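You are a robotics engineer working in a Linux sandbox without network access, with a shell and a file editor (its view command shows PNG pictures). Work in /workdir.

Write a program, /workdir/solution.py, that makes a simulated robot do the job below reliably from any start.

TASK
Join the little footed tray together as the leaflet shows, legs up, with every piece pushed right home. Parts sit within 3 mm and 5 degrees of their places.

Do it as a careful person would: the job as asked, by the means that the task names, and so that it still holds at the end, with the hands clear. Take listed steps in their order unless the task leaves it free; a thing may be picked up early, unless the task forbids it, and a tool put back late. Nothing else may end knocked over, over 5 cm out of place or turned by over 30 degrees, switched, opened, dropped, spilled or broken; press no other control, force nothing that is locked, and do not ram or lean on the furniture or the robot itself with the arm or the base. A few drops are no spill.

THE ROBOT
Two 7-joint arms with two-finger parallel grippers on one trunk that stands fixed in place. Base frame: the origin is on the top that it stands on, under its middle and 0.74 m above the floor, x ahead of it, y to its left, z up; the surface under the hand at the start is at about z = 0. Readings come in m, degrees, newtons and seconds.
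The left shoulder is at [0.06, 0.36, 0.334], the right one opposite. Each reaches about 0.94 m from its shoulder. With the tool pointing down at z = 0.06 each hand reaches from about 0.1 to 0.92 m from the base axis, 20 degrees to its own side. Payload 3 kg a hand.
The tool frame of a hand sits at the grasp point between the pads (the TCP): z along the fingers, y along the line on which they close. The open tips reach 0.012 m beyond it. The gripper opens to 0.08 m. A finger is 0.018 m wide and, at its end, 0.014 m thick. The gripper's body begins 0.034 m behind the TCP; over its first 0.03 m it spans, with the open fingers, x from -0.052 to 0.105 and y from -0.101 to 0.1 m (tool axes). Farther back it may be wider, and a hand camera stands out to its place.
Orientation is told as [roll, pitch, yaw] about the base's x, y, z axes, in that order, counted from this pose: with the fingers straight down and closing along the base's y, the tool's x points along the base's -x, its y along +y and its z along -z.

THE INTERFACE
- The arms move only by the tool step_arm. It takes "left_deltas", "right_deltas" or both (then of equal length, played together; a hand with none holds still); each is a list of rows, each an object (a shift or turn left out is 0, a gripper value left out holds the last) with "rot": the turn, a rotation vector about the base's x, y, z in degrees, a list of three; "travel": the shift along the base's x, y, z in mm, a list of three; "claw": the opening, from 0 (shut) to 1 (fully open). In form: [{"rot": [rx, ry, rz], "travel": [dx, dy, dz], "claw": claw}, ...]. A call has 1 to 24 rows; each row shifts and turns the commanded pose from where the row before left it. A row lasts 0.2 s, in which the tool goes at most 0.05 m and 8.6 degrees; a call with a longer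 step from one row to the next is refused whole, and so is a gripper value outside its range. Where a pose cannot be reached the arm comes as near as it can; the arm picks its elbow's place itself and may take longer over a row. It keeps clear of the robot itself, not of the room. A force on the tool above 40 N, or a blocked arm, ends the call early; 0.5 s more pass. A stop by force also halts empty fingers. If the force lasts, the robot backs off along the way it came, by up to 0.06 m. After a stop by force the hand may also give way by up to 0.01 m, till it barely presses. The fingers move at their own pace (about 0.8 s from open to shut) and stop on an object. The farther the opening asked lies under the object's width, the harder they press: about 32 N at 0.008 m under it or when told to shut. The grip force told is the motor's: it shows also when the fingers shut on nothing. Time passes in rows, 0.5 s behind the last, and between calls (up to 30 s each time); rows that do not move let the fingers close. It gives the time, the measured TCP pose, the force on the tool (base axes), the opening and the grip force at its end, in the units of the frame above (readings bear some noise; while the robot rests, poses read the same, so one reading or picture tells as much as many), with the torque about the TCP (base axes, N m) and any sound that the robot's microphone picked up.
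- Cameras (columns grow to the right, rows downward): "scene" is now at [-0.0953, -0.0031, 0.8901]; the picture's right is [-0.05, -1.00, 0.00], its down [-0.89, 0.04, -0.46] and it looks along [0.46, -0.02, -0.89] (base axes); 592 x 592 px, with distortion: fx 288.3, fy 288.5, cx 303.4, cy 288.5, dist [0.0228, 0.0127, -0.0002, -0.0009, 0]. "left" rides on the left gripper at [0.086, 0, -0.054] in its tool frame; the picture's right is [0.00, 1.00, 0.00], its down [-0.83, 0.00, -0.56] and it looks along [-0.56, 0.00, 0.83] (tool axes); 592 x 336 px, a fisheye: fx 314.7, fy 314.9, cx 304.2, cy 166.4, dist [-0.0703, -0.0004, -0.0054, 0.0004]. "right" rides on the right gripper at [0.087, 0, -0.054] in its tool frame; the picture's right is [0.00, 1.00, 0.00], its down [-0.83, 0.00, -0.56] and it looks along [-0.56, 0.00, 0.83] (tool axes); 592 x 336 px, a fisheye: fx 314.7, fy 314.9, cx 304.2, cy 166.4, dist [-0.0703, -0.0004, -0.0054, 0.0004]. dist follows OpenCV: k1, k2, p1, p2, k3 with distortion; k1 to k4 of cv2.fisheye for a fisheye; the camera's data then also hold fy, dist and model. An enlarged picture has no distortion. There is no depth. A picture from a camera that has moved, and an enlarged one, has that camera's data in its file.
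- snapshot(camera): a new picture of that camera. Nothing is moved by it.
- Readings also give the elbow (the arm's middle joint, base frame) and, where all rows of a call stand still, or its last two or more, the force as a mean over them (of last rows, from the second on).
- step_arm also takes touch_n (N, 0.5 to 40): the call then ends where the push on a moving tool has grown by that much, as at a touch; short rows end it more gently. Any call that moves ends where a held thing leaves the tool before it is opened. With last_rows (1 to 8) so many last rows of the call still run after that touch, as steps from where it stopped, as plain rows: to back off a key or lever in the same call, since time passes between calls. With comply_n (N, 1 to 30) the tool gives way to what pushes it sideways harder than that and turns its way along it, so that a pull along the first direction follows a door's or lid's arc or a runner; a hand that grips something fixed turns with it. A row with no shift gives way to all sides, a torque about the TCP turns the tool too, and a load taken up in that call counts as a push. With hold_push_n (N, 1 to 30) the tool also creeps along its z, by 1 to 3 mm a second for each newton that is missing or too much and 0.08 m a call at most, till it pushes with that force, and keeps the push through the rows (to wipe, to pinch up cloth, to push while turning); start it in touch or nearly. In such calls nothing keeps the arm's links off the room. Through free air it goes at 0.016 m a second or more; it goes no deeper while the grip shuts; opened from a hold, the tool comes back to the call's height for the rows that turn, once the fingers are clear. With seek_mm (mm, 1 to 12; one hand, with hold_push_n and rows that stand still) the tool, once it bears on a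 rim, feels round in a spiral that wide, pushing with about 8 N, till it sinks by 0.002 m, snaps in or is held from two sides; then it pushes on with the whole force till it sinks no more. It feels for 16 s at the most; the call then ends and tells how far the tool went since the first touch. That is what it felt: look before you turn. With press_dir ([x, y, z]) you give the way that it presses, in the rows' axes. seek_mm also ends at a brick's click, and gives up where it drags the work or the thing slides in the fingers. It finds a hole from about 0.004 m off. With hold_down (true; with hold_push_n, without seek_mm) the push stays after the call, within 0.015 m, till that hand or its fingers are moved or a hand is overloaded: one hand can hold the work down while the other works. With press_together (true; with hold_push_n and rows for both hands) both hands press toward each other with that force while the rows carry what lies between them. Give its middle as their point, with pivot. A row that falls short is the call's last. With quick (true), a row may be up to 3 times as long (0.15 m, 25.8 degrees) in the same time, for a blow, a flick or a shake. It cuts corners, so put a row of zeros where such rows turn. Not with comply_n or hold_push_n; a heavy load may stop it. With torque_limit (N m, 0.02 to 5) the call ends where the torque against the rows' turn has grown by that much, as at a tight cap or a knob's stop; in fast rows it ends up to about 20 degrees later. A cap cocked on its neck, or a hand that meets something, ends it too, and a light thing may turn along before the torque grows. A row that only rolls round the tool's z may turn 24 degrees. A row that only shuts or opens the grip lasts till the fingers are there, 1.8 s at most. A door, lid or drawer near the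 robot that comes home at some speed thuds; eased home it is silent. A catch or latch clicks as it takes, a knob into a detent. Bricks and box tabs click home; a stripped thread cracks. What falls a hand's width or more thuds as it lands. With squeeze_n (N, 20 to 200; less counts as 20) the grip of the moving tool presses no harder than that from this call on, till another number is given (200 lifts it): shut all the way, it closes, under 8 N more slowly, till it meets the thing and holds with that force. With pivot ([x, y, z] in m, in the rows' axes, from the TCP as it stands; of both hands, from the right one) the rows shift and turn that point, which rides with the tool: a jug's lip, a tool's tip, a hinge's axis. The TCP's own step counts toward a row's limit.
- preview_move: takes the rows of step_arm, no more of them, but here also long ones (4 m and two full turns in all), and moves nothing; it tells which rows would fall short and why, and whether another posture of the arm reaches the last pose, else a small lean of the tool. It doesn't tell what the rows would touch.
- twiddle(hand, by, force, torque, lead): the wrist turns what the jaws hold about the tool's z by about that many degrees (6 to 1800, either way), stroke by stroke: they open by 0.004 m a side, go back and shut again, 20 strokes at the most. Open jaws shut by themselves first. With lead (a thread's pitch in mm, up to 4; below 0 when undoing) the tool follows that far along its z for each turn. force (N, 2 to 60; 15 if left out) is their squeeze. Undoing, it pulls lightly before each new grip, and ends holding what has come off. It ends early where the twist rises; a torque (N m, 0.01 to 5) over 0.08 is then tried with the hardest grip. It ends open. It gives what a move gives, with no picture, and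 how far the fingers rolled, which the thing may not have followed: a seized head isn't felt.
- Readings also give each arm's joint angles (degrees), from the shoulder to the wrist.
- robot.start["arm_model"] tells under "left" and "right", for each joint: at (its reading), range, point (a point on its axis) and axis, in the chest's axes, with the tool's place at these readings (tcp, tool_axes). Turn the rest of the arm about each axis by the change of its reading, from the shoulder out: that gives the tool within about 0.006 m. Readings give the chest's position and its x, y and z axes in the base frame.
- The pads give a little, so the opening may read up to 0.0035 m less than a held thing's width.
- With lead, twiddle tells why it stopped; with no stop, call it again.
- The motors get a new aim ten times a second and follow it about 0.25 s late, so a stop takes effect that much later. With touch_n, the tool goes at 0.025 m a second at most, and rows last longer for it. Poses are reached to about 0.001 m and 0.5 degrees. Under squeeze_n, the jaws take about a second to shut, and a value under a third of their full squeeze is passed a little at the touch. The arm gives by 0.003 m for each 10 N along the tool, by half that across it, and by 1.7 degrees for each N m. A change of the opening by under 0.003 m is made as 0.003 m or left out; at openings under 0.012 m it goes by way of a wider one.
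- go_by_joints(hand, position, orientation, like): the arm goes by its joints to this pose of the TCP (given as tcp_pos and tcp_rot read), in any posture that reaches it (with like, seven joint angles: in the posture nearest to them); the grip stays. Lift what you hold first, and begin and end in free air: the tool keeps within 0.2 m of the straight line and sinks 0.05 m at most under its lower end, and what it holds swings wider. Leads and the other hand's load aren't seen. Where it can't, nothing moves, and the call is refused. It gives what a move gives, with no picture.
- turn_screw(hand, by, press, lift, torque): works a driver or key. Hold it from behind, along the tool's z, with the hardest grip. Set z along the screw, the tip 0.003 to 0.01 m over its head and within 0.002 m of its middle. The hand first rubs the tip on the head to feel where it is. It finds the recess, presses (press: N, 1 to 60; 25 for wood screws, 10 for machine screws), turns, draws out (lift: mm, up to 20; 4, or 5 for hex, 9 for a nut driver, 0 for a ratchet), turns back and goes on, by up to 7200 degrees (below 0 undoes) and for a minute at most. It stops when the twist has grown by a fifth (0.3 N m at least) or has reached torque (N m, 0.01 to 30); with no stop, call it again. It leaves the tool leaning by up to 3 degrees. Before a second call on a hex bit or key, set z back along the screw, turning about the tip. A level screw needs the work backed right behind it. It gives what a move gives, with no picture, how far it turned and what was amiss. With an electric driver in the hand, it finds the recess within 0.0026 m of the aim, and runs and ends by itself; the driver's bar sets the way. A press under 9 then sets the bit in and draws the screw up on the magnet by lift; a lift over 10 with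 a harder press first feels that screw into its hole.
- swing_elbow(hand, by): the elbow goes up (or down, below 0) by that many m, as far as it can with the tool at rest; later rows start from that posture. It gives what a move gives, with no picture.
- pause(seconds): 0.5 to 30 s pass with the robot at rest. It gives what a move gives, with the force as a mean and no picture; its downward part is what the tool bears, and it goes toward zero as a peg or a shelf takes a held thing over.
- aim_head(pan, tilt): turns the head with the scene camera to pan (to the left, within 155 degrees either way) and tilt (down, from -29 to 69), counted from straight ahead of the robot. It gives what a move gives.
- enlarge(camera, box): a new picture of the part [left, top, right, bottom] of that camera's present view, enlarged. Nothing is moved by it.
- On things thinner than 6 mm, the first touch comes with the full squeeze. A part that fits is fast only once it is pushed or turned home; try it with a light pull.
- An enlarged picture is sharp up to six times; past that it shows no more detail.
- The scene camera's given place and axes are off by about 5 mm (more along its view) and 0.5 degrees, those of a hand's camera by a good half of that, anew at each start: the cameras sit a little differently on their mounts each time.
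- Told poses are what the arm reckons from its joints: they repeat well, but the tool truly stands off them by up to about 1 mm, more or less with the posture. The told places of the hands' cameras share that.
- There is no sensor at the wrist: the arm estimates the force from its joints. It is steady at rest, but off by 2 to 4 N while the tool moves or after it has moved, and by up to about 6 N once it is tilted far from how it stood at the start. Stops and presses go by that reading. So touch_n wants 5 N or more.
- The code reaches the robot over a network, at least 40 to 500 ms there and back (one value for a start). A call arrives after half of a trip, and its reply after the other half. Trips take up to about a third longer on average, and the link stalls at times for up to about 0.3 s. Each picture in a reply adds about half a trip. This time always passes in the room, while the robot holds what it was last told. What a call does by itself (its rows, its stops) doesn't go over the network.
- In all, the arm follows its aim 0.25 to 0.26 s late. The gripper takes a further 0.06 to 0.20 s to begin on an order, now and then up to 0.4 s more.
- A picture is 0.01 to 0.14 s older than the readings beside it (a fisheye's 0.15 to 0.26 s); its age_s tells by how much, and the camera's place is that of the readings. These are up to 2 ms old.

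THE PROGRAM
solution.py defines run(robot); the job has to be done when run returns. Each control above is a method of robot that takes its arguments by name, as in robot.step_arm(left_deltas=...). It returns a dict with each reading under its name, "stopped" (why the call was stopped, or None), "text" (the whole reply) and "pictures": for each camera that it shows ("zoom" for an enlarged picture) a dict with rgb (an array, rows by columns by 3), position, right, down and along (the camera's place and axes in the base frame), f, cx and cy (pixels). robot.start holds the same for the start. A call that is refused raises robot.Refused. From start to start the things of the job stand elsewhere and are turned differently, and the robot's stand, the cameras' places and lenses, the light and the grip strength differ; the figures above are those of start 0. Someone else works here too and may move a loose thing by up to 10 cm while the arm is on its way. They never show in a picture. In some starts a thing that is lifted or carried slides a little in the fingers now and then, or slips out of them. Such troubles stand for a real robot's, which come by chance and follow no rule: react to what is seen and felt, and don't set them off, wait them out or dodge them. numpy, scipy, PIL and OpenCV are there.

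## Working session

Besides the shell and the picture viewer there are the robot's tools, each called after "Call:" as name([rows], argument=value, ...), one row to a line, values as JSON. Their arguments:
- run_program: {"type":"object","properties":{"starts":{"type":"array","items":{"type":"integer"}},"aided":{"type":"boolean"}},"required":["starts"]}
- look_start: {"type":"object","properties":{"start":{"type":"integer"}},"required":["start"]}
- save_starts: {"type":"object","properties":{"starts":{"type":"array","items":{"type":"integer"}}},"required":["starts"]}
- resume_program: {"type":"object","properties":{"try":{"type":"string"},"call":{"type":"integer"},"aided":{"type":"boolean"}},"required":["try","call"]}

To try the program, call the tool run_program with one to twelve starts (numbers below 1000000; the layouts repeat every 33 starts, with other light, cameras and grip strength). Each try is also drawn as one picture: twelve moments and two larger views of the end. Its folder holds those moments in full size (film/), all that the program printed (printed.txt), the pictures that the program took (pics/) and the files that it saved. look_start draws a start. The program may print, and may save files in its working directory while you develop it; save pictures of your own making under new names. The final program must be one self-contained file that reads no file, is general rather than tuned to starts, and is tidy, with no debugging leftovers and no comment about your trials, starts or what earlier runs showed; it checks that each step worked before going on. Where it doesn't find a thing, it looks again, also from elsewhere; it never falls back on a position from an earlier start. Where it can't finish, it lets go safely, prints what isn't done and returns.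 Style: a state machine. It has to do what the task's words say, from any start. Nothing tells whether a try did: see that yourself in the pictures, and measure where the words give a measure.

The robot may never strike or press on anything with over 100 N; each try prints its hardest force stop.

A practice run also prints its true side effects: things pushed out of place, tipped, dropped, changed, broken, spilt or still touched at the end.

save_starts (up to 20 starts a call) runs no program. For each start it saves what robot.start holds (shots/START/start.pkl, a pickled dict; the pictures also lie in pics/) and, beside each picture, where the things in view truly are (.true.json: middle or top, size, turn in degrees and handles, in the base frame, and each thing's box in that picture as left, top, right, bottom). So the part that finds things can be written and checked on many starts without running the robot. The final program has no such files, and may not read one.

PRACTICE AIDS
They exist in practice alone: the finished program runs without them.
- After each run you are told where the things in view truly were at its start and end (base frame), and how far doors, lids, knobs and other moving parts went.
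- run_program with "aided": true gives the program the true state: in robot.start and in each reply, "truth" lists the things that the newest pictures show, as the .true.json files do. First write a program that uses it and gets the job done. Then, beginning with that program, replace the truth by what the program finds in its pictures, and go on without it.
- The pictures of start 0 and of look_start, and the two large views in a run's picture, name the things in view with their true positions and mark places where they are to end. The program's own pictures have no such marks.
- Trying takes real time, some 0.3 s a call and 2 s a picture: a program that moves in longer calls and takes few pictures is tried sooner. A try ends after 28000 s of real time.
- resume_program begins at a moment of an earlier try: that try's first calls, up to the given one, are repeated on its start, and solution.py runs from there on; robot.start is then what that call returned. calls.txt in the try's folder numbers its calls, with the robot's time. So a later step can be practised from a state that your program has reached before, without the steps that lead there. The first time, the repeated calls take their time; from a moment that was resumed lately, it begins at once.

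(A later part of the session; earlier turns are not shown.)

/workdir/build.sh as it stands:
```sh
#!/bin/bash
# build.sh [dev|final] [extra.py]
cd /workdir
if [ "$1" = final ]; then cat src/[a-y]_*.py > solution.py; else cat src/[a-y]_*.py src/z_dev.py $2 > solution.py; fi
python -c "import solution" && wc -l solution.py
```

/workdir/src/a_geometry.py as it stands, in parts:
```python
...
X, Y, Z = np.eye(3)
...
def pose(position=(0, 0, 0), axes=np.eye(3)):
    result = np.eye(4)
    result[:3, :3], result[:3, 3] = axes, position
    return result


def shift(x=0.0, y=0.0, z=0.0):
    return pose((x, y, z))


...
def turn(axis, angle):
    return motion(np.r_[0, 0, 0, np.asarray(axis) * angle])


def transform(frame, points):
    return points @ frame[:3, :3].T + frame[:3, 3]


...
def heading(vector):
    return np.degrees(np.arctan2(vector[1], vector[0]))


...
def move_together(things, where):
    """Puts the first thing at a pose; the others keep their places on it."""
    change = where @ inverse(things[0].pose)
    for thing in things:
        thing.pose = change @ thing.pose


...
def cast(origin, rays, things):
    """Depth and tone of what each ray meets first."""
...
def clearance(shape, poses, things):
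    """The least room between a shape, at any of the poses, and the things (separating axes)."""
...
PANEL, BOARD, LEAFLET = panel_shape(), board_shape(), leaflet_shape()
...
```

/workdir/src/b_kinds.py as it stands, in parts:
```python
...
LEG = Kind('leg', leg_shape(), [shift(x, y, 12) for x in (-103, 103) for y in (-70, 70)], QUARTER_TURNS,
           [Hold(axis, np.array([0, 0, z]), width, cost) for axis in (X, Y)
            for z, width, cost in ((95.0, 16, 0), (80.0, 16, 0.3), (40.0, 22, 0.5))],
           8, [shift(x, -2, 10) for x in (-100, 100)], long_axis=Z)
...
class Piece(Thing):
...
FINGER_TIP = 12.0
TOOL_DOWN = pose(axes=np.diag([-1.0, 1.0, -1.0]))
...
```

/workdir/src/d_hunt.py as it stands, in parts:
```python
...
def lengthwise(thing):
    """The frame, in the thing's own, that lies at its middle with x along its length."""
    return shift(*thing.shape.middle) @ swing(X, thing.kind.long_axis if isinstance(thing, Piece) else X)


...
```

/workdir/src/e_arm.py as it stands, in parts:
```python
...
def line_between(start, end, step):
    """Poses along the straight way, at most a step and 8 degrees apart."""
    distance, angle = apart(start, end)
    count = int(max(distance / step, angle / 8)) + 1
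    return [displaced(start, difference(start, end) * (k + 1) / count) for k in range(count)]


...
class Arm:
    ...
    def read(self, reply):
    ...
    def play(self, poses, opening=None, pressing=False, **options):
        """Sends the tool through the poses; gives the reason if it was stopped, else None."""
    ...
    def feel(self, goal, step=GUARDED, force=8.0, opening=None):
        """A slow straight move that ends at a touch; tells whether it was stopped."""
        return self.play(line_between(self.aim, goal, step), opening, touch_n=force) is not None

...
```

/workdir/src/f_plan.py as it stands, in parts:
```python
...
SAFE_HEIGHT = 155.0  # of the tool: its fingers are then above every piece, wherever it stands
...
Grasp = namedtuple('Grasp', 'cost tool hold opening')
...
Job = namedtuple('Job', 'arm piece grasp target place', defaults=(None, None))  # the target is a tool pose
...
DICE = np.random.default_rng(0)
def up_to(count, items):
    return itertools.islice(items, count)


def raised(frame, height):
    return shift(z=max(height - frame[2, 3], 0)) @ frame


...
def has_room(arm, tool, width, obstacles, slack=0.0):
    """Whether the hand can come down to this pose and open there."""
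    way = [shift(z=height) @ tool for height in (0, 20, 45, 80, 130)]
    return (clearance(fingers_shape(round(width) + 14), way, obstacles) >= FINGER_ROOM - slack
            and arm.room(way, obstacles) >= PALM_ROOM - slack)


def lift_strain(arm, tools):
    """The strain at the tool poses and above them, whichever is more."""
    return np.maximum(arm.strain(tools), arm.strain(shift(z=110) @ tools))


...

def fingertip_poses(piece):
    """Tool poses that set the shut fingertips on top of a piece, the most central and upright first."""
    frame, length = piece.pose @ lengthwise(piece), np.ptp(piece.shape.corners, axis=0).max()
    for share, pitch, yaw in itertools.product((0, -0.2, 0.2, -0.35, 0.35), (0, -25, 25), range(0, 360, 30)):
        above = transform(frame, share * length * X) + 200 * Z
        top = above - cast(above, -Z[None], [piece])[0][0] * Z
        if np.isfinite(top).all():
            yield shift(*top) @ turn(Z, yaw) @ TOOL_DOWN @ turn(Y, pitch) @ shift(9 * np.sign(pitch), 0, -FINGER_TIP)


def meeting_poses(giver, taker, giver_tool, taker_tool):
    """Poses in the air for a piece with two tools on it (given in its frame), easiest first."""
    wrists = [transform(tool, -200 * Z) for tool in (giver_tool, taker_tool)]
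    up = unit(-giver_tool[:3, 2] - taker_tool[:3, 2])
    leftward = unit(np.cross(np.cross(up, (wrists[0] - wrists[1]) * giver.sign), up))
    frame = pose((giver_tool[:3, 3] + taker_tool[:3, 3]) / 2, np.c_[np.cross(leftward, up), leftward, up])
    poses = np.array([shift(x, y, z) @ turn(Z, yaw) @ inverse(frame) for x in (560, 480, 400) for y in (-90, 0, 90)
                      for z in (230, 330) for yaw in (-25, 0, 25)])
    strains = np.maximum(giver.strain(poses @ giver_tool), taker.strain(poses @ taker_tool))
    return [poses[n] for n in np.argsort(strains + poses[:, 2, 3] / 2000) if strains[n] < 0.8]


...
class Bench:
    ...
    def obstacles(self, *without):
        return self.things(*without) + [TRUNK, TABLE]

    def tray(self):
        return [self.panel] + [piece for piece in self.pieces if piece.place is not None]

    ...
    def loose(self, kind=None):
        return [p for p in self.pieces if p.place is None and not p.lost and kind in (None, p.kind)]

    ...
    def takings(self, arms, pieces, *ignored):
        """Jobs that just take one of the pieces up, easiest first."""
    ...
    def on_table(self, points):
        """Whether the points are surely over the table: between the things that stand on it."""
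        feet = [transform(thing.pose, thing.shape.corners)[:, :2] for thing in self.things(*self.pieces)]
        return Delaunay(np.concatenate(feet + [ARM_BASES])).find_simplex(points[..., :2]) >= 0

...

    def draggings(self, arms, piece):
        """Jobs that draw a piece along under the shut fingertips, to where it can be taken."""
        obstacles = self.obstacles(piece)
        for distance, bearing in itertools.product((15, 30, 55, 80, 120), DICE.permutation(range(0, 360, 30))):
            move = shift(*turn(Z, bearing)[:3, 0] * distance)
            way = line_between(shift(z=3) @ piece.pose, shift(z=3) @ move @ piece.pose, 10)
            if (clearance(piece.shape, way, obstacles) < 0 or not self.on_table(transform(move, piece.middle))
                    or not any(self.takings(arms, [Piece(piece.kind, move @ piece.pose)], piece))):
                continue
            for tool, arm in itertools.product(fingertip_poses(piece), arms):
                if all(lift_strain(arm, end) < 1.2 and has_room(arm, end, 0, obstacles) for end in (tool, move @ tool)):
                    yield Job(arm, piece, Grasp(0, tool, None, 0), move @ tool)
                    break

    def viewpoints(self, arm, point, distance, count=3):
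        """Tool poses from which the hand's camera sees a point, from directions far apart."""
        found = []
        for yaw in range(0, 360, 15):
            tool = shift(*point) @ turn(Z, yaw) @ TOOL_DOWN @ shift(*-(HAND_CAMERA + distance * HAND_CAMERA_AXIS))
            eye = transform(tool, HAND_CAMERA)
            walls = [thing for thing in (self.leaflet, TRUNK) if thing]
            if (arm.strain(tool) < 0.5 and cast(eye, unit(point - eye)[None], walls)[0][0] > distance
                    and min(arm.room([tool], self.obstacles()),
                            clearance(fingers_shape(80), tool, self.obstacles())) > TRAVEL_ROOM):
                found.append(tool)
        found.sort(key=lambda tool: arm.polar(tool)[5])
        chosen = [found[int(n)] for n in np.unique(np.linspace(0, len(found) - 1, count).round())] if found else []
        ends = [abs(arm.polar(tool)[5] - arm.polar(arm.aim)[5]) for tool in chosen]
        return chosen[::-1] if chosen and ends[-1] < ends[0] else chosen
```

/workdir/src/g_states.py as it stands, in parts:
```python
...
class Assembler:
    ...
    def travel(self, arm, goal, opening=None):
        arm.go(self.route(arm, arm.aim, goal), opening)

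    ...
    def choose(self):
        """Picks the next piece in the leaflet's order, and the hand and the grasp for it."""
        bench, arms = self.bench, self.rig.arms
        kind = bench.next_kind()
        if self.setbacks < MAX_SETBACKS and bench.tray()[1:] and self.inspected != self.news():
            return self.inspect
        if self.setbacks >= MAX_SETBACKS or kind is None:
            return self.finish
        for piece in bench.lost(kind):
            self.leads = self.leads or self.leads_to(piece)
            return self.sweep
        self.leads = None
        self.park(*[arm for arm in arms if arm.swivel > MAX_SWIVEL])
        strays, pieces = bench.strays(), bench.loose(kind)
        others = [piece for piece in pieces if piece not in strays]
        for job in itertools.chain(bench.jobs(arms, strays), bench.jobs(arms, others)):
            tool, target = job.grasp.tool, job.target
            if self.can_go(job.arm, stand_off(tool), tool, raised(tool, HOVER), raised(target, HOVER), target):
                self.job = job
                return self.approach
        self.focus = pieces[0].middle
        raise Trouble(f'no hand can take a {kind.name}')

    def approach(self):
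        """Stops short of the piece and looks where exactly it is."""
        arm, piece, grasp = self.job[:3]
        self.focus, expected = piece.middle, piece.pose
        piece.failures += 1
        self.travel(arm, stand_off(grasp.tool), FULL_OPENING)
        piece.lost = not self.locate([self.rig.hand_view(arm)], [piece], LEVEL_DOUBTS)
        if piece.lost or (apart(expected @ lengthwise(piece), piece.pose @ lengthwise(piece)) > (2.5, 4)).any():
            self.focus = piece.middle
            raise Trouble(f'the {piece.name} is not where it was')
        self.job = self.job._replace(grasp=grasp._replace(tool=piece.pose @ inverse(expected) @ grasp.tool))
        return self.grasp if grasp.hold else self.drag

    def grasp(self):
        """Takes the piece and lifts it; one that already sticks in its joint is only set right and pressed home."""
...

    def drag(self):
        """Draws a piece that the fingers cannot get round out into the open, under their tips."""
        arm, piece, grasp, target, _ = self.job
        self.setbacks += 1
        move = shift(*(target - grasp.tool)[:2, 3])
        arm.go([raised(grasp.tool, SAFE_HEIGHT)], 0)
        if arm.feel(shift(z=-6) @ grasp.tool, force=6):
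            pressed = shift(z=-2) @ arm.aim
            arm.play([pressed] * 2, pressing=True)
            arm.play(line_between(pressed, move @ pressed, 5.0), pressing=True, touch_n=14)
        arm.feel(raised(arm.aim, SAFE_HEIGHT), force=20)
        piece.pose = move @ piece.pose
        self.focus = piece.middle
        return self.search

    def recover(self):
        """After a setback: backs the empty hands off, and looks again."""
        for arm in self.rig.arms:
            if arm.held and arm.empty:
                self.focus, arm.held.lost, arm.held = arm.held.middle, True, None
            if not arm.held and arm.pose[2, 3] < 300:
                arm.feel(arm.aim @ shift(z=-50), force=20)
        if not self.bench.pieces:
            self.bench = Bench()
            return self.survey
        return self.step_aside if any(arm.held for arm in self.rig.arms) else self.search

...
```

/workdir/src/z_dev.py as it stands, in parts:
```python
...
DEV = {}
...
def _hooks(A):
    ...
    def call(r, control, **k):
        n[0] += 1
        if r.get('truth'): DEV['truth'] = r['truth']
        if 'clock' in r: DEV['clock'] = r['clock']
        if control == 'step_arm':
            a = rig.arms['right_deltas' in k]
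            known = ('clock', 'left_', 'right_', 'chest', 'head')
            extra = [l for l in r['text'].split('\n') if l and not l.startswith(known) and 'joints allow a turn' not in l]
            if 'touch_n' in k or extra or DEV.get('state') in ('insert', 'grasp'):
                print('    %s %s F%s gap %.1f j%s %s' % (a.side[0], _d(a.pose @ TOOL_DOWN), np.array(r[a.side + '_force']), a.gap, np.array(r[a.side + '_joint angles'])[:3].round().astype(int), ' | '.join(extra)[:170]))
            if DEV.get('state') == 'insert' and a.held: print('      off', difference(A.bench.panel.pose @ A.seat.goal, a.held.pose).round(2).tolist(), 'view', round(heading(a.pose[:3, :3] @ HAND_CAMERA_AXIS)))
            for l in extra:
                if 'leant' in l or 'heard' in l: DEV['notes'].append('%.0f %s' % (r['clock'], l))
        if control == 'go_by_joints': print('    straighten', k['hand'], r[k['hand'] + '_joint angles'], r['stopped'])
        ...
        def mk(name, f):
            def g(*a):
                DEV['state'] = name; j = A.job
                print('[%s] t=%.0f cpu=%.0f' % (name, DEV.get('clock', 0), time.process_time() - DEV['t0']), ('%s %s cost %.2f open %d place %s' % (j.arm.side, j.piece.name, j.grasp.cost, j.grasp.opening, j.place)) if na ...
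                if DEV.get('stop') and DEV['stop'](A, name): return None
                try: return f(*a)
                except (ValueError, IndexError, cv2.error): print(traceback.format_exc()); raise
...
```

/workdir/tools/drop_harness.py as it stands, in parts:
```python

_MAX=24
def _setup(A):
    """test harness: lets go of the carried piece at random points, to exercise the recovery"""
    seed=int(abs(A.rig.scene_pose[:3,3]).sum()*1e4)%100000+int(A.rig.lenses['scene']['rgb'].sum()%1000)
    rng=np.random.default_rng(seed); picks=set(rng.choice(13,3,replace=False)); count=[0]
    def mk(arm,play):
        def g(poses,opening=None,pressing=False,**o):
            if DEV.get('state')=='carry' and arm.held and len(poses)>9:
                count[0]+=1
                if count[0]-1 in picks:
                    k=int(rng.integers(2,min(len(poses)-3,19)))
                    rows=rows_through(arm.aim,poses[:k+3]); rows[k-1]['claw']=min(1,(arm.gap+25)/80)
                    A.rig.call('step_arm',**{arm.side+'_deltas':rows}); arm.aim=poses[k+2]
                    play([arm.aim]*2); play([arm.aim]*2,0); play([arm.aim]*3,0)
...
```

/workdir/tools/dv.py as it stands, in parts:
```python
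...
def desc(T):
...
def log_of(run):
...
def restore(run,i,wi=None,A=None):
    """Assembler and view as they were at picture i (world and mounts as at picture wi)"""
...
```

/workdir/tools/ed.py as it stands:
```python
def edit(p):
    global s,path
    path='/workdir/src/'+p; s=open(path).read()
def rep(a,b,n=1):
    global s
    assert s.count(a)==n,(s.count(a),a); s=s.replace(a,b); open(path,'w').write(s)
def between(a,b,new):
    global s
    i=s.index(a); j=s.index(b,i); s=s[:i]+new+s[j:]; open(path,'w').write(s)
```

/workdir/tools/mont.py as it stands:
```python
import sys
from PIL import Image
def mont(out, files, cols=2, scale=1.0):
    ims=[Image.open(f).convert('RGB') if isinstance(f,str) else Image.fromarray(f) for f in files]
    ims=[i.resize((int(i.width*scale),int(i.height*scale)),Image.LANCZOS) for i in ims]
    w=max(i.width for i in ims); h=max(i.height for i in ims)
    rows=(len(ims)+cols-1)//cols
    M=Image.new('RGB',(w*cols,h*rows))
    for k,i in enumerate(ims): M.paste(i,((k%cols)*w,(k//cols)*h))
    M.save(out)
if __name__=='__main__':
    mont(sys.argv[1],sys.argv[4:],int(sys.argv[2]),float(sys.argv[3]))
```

```bash
cd /workdir && cat > /tmp/e6.py <<'EOF'
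exec(open('/workdir/tools/ed.py').read())
edit('f_plan.py')
rep("itertools.product((15, 30, 55, 80, 120), DICE.permutation(range(0, 360, 30))):","itertools.product((15, 30, 55, 80, 120, 170, 220), DICE.permutation(bearings)):")
rep("""        obstacles = self.obstacles(piece)
        for distance""","""        obstacles = self.obstacles(piece)
        bearings = heading(piece.pose[:3, :3] @ piece.kind.long_axis) + np.arange(0, 360, 30)
        for distance""")
rep("""                if all(lift_strain(arm, end) < 1.2 and has_room(arm, end, 0, obstacles) for end in (tool, move @ tool)):
""","""                if all(lift_strain(arm, stop) < 1.2 and has_room(arm, stop, 0, obstacles)
                       for stop in [tool] + line_between(tool, move @ tool, 20)):
""")
EOF
python /tmp/e6.py; cat > t33.py <<'EOF'
exec(open('/workdir/tools/dv.py').read())
L=log_of('026_start31'); n=len(L['pics'])-1
A,v=restore('026_start31',n); b=A.bench
p=b.loose(LEG)[0]; t=time.time()
for j in up_to(6,b.draggings(A.rig.arms,p)): print(j.arm.side,desc(j.grasp.tool@TOOL_DOWN),(j.target-j.grasp.tool)[:3,3],time.time()-t)
print(time.time()-t)
EOF
python t33.py; grep "height left\|Joined\|^\[approach" runs/026_start31/log.txt | tr '\n' ';'; grep -n "" runs/026_start31/log.txt | sed -n '/pic 13 /,/pic 18 /p' | cut -c1-140 | head -50;  python tools/sh.py 026_start31 1 3 0.9 13 16 17
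```

```text
11.948930740356445
[approach] t=1610 cpu=15 left leg cost 0.20 open 36 place 1;[approach] t=1668 cpu=30 left leg cost 0.86 open 36 place 2;   height left 6.7;   height left 6.9;   height left 7.8;   height left -0.4;Joined a leg.;[approach] t=1762 cpu=35 left leg cost 0.10 open 36 place 1;   height left 0.0;Joined a leg.;170:   pic 13 left
171:   track leg 1 q 0.63 [-0.2  0.1  0.4  0.   0.  -0.4] sd 0.8
172:   track leg 1 q 0.63 [-0.2  0.1  0.5 -0.   0.  -0.5] sd 5.0
173:[grasp] t=1681 cpu=30 
174:    l [ 572.4 -119.6  155. ] [  -6.1   14.7 -122.8] F[-3.4  1.4  1.8] gap 35.7 j[16 54 45] 
175:    l [576.4 -91.6  56.1] [  -6.1   14.7 -122.8] F[-1.1  1.3  0.8] gap 35.7 j[15 59 40] 
176:    l [576.3 -91.9  56.7] [  -6.1   14.7 -122.8] F[-0.8  1.2  1.7] gap 15.4 j[15 59 40] 
177:    l [577.2 -91.8  77.1] [  -6.2   14.7 -122.8] F[-1.5  0.2 -0.3] gap 15.4 j[14 58 42] 
178:[carry] t=1690 cpu=30 
179:[line_up] t=1694 cpu=30 
180:   pic 14 left
181:   track panel 6 q 0.56 [ 0.3 -0.2 -0.2 -0.   0.  -0.2] sd 0.8
182:   track panel 6 q 0.62 [-1.3  0.5 -0.7 -0.1  0.  -1.2] sd 5.0
183:   hunt  q 0.29 [665.3  34.   65.8] [-0.   0.1 92.8] 1.4s
184:   pic 15 scene
185:   track leg 1 q 0.57 [ 0.7 -0.2  0.4  0.  -0.1 -0. ] sd 0.5
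186:   track leg 1 q 0.77 [ 0.3  0.1 -1.5 -0.1 -4.5 -0.5] sd 5.0
187:[carry] t=1696 cpu=32 
188:[line_up] t=1709 cpu=32 
189:   pic 16 left
190:   track panel 6 q 0.76 [ 0.1 -0.2  0.3 -0.  -0.   0.1] sd 0.8
191:   track panel 6 q 0.76 [ 0.1 -0.2  0.3 -0.  -0.   0.1] sd 5.0
192:   pic 17 scene
193:   track leg 1 q 0.68 [-0.2 -0.3  0.6  0.1  0.1  0.1] sd 0.5
194:   track leg 1 q 0.70 [-0.1 -0.4  0.6  0.3  0.4  0.4] sd 5.0
195:[insert] t=1710 cpu=33 
196:    l [480.7 138.7 154.4] [-1.5 77.4 86.2] F[-1.8 -0.2  2.8] gap 15.4 j[-21  21  27] 
197:      off [-2.63, 2.33, 61.71, -0.07, 0.08, -0.31] view -92
198:    l [480.8 138.7 112.3] [-1.6 77.4 86.1] F[-1.5  1.4  1. ] gap 15.4 j[-20  28  25] 
199:      off [-2.5, 2.33, 19.61, -0.07, 0.06, -0.31] view -92
200:    l [483.6 136.2 102.9] [-1.5 77.4 86.3] F[-2.1  0.8  2.1] gap 15.4 j[-20  30  25] 
201:      off [0.28, -0.17, 10.21, -0.07, 0.08, -0.21] view -92
202:    l [483.6 136.2 102.9] [-1.5 77.4 86.2] F[-2.1  0.7  2.2] gap 15.4 j[-20  30  25] 
203:      off [0.27, -0.17, 10.21, -0.07, 0.08, -0.31] view -92
204:    l [483.1 135.7  99.4] [-1.2 77.4 86.5] F[-2.1  0.   2.7] gap 15.4 j[-19  31  25] stopped in row 5 (left hand): the force on the tool
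205:      off [-0.32, -0.66, 6.71, -0.06, 0.15, -0.3] view -92
206:   height left 6.7
207:[withdraw] t=1718 cpu=33 
208:    l [483.1 135.7 108.2] [-1.6 77.4 86.2] F[-1.6  1.1  2.2] gap 15.4 j[-20  29  25] 
209:[carry] t=1719 cpu=33 
210:[line_up] t=1721 cpu=33 
211:   pic 18 left
```

View /workdir/view/a.png

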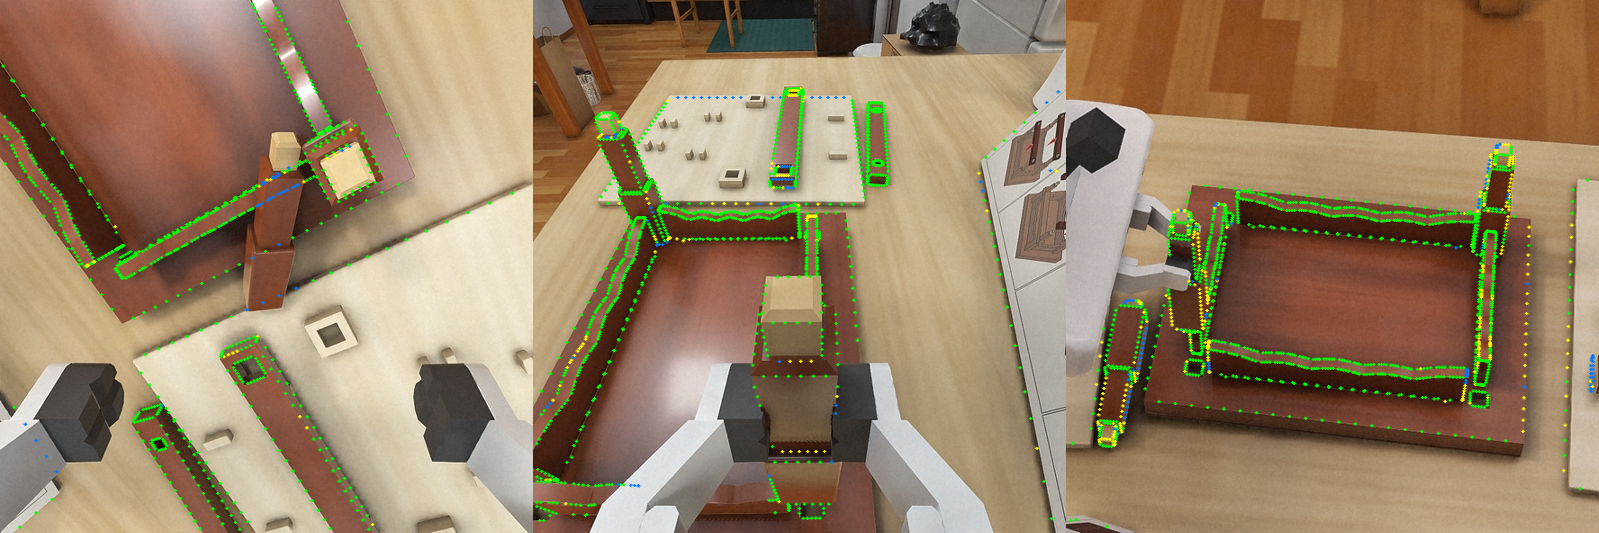

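```bash
cd /workdir && cat > t33.py <<'EOF'
exec(open('/workdir/tools/dv.py').read())
L=log_of('026_start31'); n=len(L['pics'])-1
A,v=restore('026_start31',n); b=A.bench
p=b.loose(LEG)[0]
obstacles=b.obstacles(p); arms=A.rig.arms
print(transform(b.panel.pose,PANEL.corners)[::2,:2], transform(b.boards[1].pose,BOARD.corners)[::2,:2])
for distance,bearing in itertools.product((55,80,120,170,220),(0,-3,180)):
    move = shift(*turn(Z, bearing)[:3, 0] * distance)
    way = line_between(shift(z=3) @ p.pose, shift(z=3) @ move @ p.pose, 10)
    c=clearance(p.shape, way, obstacles)
    tk=any(b.takings(arms, [Piece(p.kind, move @ p.pose)], p))
    n=sum(all(lift_strain(arm, end) < 1.2 and has_room(arm, end, 0, obstacles) for end in [tool]+line_between(tool, move @ tool,20)) for tool, arm in itertools.product(fingertip_poses(p), arms))
    print(distance,bearing,'clr %.1f'%c,b.on_table(transform(move,p.middle)),tk,n)
EOF
python t33.py
```

```text
[[ 452.15  163.13]
 [ 655.64  156.43]
 [ 443.29 -106.43]
 [ 646.78 -113.12]] [[703.83 217.84]
 [420.37 197.38]
 [684.41 486.84]
 [400.95 466.38]]
55 0 clr 3.5 True False 10
55 -3 clr 3.5 True False 10
55 180 clr 2.6 True False 0
80 0 clr 3.5 True False 4
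80 -3 clr 3.5 True False 4
80 180 clr -8.4 True False 0
120 0 clr 3.5 True False 0
120 -3 clr 3.5 True False 0
120 180 clr -11.8 True False 0
170 0 clr 3.5 True True 0
170 -3 clr 3.5 True True 0
170 180 clr -14.4 True False 0
220 0 clr 3.5 True True 0
220 -3 clr 3.5 True True 0
220 180 clr -14.4 True False 0
```

```bash
cd /workdir && cat > /tmp/e7.py <<'EOF'
exec(open('/workdir/tools/ed.py').read())
edit('f_plan.py')
between("    def draggings(","    def viewpoints(",'''    def carried_by(self, thing):
        """The thing with all that is joined to it."""
        return self.tray() if thing is self.panel else [thing]

    def frees(self, arms, piece, thing, move):
        """Whether the piece could be taken after that move of a thing."""
        group, before = self.carried_by(thing), thing.pose
        move_together(group, move @ before)
        freed = any(self.takings(arms, [piece]))
        move_together(group, before)
        return freed

    def draggings(self, arms, piece):
        """Jobs that draw the piece or the tray along under the shut fingertips, till the piece can be taken."""
        for thing, distance in [(piece, 15), (piece, 30), (piece, 55), (piece, 80), (self.panel, 15), (self.panel, 30),
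                                (piece, 120), (piece, 170)]:
            others = self.obstacles(*self.carried_by(thing))
            for bearing in heading((thing.pose @ lengthwise(thing))[:, 0]) + DICE.permutation(range(0, 360, 30)):
                move = shift(*turn(Z, bearing)[:3, 0] * distance)
                way = line_between(shift(z=3) @ thing.pose, shift(z=3) @ move @ thing.pose, 10)
                if (clearance(thing.shape, way, others) < 0 or not self.on_table(transform(move, thing.middle))
                        or not self.frees(arms, piece, thing, move)):
                    continue
                for tool, arm in itertools.product(fingertip_poses(thing), arms):
                    stops = line_between(tool, move @ tool, 20)
                    if (lift_strain(arm, np.array([tool] + stops)).max() < 1.2
                            and has_room(arm, tool, 0, self.obstacles(thing))
                            and all(has_room(arm, stop, 0, others) for stop in stops)):
                        yield Job(arm, thing, Grasp(0, tool, None, 0), move @ tool)
                        break

''')
between("def fingertip_poses(","def meeting_poses(",'''def fingertip_poses(thing):
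    """Tool poses that set the shut fingertips on top of a thing, the most central and upright first."""
    frame, length = thing.pose @ lengthwise(thing), np.ptp(thing.shape.corners, axis=0).max()
    for share, pitch, yaw in itertools.product((0, -0.2, 0.2, -0.35, 0.35), (0, -25, 25), range(0, 360, 30)):
        above = transform(frame, share * length * X) + 200 * Z
        top = above - cast(above, -Z[None], [thing])[0][0] * Z
        if np.isfinite(top).all():
            yield (shift(*top) @ turn(Z, heading(frame[:, 0]) + yaw) @ TOOL_DOWN @ turn(Y, pitch)
                   @ shift(9 * np.sign(pitch), 0, -FINGER_TIP))


''')
edit('g_states.py')
rep("""                return self.approach
""","""                return self.approach if job.grasp.hold else self.drag
""")
rep("        return self.grasp if grasp.hold else self.drag\n","        return self.grasp\n")
between("    def drag(self):","    def recover(",'''    def drag(self):
        """Makes room round a piece that the fingers cannot get at, by drawing a thing along under their tips."""
        arm, thing, grasp, target, _ = self.job
        self.setbacks += 1
        move = shift(*(target - grasp.tool)[:2, 3])
        self.travel(arm, raised(grasp.tool, SAFE_HEIGHT), 0)
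        if arm.feel(shift(z=-6) @ grasp.tool, force=6):
            pressed = shift(z=-2) @ arm.aim
            arm.play([pressed] * 2, pressing=True)
            arm.play(line_between(pressed, move @ pressed, 5.0), pressing=True, touch_n=14)
            move_together(self.bench.carried_by(thing), shift(*(arm.pose - pressed)[:2, 3]) @ thing.pose)
        arm.feel(raised(arm.aim, SAFE_HEIGHT), force=20)
        self.focus = thing.middle
        return self.search

''')
edit('z_dev.py')
rep("if 'touch_n' in k or extra or DEV.get('state') in ('insert', 'grasp'):","if 'touch_n' in k or extra or DEV.get('state') in ('insert', 'grasp', 'drag'):")
rep("if name == 'approach' else ''","if name in ('approach', 'drag') else ''")
EOF
python /tmp/e7.py; cat > t33.py <<'EOF'
exec(open('/workdir/tools/dv.py').read())
L=log_of('026_start31'); n=len(L['pics'])-1
A,v=restore('026_start31',n); b=A.bench
p=b.loose(LEG)[0]; t=time.time()
for j in up_to(4,b.draggings(A.rig.arms,p)): print(j.arm.side,j.piece.name,desc(j.grasp.tool@TOOL_DOWN),(j.target-j.grasp.tool)[:3,3],time.time()-t)
print(time.time()-t)
EOF
python t33.py; grep -n "Joined\|pic \|Setback" runs/026_start31/log.txt | sed -n '/Joined/,$p' | tr '\n' ' ' | cut -c1-600; head -3 runs/026_start31/calls.txt; tail -1 runs/026_start31/calls.txt
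```

```text
left panel [549.5  25.   31.9] rpy [  0.     0.   -91.88] [  7.07 -13.23   0.  ] 8.479421377182007
left panel [549.5  25.   31.9] rpy [  0.     0.   -91.88] [12.74 -7.92  0.  ] 9.485047817230225
left panel [549.5  25.   31.9] rpy [  0.     0.   -91.88] [ 25.47 -15.85   0.  ] 11.90418291091919
left panel [549.5  25.   31.9] rpy [  0.     0.   -91.88] [-26.46 -14.14   0.  ] 12.281129837036133
12.281271696090698
283:Joined a leg. 286:   pic 26 left 296:   pic 27 left 299:   pic 28 scene 317:   pic 29 left 320:   pic 30 scene 324:Joined a leg. 326:Setback: no hand can take a leg. 330:   pic 31 left 331:   pic 32 left 332:   pic 33 left 363:   pic 34 left 364:   pic 35 left 365:   pic 36 left 402:Setback: no hand can take a leg. 405:   pic 37 left 406:   pic 38 left 407:   pic 39 left 439:   pic 40 left 440:   pic 41 left 441:   pic 42 left 479:Setback: no hand can take a leg. 482:   pic 43 left 483:   pic 44 left 484:   pic 45 left 515:   pic 46 left 516:   pic 47 left 517:   pic 48 left 554:Setback: n
1 4.4 s step_arm
2 9.5 s step_arm
3 9.6 s snapshot
1280 2340.0 s go_by_joints
```

```bash
cd /workdir && python tools/mkresume.py 025_start31 180
```

```text
2108 solution.py
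870 1536.4 s enlarge
```

Call:
resume_program(try="025_start31", call=870, aided=true)

```text
start 31: the program ran to its end; ended at 2224 s after 380 calls; force stops 0; side effects: none; picture: runs/027_start31/film.png
truly, at the start (base frame, m): footed tray panel middle [0.549, 0.024, 0.01], turned 88.0 degrees; square leg middle [0.562, -0.179, 0.07], turned 87.0 degrees; square leg middle [0.562, 0.242, 0.07], turned 94.0 degrees; square leg middle [0.551, -0.378, 0.07], turned 87.0 degrees; square leg middle [0.548, 0.441, 0.07], turned 94.0 degrees; long apron middle [0.609, -0.281, 0.028], turned 87.0 degrees; short apron middle [0.666, -0.284, 0.028], turned 87.0 degrees; long stretcher middle [0.499, -0.275, 0.022], turned 87.0 degrees; foot runner middle [0.387, -0.275, 0.007], turned -98.0 degrees; long apron middle [0.608, 0.345, 0.028], turned 94.0 degrees; short apron middle [0.664, 0.349, 0.028], turned 94.0 degrees; long stretcher middle [0.498, 0.337, 0.022], turned 94.0 degrees; foot runner middle [0.436, 0.46, 0.016], turned -80.0 degrees; first footed tray board middle [0.554, -0.278, 0.009], turned 87.0 degrees; second footed tray board middle [0.553, 0.341, 0.009], turned 94.0 degrees; footed tray leaflet middle [0.223, 0.01, 0.133], turned 76.0 degrees
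truly, at the end (base frame, m): footed tray panel middle [0.539, 0.017, 0.01], turned 91.0 degrees; square leg middle [0.612, -0.084, 0.072], turned 91.0 degrees; square leg middle [0.472, -0.087, 0.072], turned 1.0 degrees; square leg middle [0.467, 0.119, 0.072], turned -89.0 degrees; square leg middle [0.607, 0.122, 0.072], turned -89.0 degrees; long apron middle [0.61, 0.019, 0.032], turned 91.0 degrees; short apron middle [0.537, 0.121, 0.032], turned 1.0 degrees; long stretcher middle [0.47, 0.016, 0.081], turned 91.0 degrees; foot runner middle [0.542, -0.085, 0.127], turned 2.0 degrees; long apron middle [0.47, 0.016, 0.032], turned 91.0 degrees; short apron middle [0.542, -0.085, 0.032], turned -179.0 degrees; long stretcher middle [0.61, 0.019, 0.081], turned 91.0 degrees; foot runner middle [0.537, 0.12, 0.127], turned 1.0 degrees
Setback: the left arm was stopped: stopped in row 18 (left hand): the held thing left the 
The tray is joined.
2083 heard: thud
```

```bash
cd /workdir; grep -v "^   misfit\|^      off\|pic " runs/027_start31/log.txt | sed -n '/^\[drag/,/^\[line_up/p' | grep -v "track \(long\|short\|stre\|foot\)" | cut -c1-150 | head -48; ./build.sh dev tools/drop_harness.py
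```

```text
[drag] t=1724 cpu=35 left panel cost 0.00 open 0 place None
    l [537.2  87.8 154.1] [-21.4  -9.5 -35.6] F[-1.9  0.8  2.1] gap 0.0 j[ 6 16 20] 
    l [549.   24.6 154.7] [ -0.3  -0.1 -91.7] F[-2.5  1.7  2.7] gap 0.0 j[19 22 16] 
    l [549.2  24.9  32.2] [ -0.3  -0.1 -91.7] F[-1.6  1.6  1.7] gap 0.0 j[22 37 12] stopped in row 11 (left hand): the force on the tool changed by as
    l [549.1  24.9  32.1] [ -0.2   0.  -91.7] F[-3.5  3.   5.7] gap 0.0 j[22 37 12] 
    l [537.   18.1  32.2] [ -0.1   0.  -91.6] F[0.1 2.  5. ] gap 0.0 j[23 36 12] 
    l [535.8  17.9 154.8] [ -0.3  -0.1 -91.7] F[-1.7  1.   0.2] gap 0.0 j[19 21 17] 
[search] t=1756 cpu=35 
   track panel 8 q 0.57 [ 1.2  0.3  0.3 -0.1 -0.3  2.3] sd 0.8
   track panel 8 q 0.75 [ 2.5  0.2 -0.2  0.1 -0.   3.4] sd 5.0
   track board 1 q 0.89 [ 0.3 -1.3  0.2 -0.   0.  -0. ] sd 0.8
   track board 1 q 0.89 [ 0.4 -1.3  0.2 -0.   0.  -0. ] sd 5.0
   track board 1 q 0.89 [-0.  -0.2  0.1  0.  -0.   0. ] sd 0.8
   track board 1 q 0.89 [-0.  -0.2  0.1  0.  -0.1  0. ] sd 5.0
   track leg 1 q 0.75 [-0.2 -0.1 -0.1  0.  -0.   0.1] sd 0.8
   track leg 1 q 0.75 [-0.2 -0.1 -0.1  0.5 -0.1  0.2] sd 3.0
   track leg 1 q 0.72 [-0.3 -0.   0.3  0.   0.  -0. ] sd 0.8
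   track leg 1 q 0.73 [-0.3  0.   0.3  0.6  0.1 -0.1] sd 3.0
   track leg 1 q 0.68 [ 0.4  0.1  0.1 -0.   0.   0. ] sd 0.8
   track leg 1 q 0.68 [ 0.5  0.1  0.1 -0.5  0.  -0. ] sd 3.0
   track leg 1 q 0.70 [-0.2 -0.2 -0.2  0.1 -0.1  0. ] sd 0.8
   track leg 1 q 0.71 [-0.3 -0.1 -0.2  1.9 -0.2 -0.1] sd 3.0
[choose] t=1772 cpu=39 
[inspect] t=1772 cpu=39 
   track panel 8 q 0.76 [ 0.1  0.  -0.   0.1  0.   0. ] sd 0.8
   track panel 8 q 0.76 [ 0.1  0.  -0.   0.1  0.   0. ] sd 5.0
   track board 1 q 0.91 [-0.1  0.2  0.2  0.  -0.   0. ] sd 0.8
   track board 1 q 0.91 [-0.2  0.2  0.2  0.  -0.   0. ] sd 5.0
   track board 1 q 0.91 [ 0.2 -0.1  0.1 -0.  -0.  -0. ] sd 0.8
   track board 1 q 0.91 [ 0.2 -0.1  0.1 -0.  -0.  -0. ] sd 5.0
   track leg 1 q 0.71 [-0.3 -0.1 -0.1  0.   0.  -0. ] sd 0.8
   track leg 1 q 0.71 [-0.3 -0.1 -0.1  0.8  0.  -0. ] sd 3.0
   track leg 1 q 0.76 [-0.3  0.   0.2  0.  -0.  -0. ] sd 0.8
   track leg 1 q 0.76 [-0.3  0.1  0.1  0.8 -0.1 -0.1] sd 3.0
   track leg 1 q 0.72 [-0.3  0.   0.1 -0.  -0.  -0. ] sd 0.8
   track leg 1 q 0.72 [-0.3 -0.   0.1 -0.8 -0.1  0. ] sd 3.0
   track leg 1 q 0.71 [-0.2 -0.3 -0.2  0.1 -0.  -0. ] sd 0.8
   track leg 1 q 0.71 [-0.3 -0.3 -0.2  1.6 -0.1 -0.1] sd 3.0
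[choose] t=1790 cpu=44 
[approach] t=1790 cpu=45 left leg cost 0.60 open 30 place None
   track leg 1 q 0.70 [ 0.1 -0.4 -0.3 -0.  -0.   0. ] sd 0.8
   track leg 1 q 0.71 [ 0.1 -0.4 -0.3 -0.  -0.   0. ] sd 5.0
[grasp] t=1803 cpu=45 
    l [537.9 184.9 154.6] [-0.2 15.1 -0. ] F[-2.8  1.1  1.2] gap 29.7 j[ 9 16 10] 
    l [503.4 183.6  23.7] [-0.2 15.1 -0. ] F[-2.1  0.7  2.1] gap 29.7 j[11 29  9] 
    l [503.4 183.6  23.8] [-0.2 15.1 -0. ] F[-2.2  0.6  2.2] gap 21.3 j[11 29  9] 
    l [503.5 183.9  43.8] [-0.2 15.1 -0. ] F[-1.9  0.9 -0.1] gap 21.3 j[10 26 10] 
[carry] t=1814 cpu=45 
2108 solution.py
```

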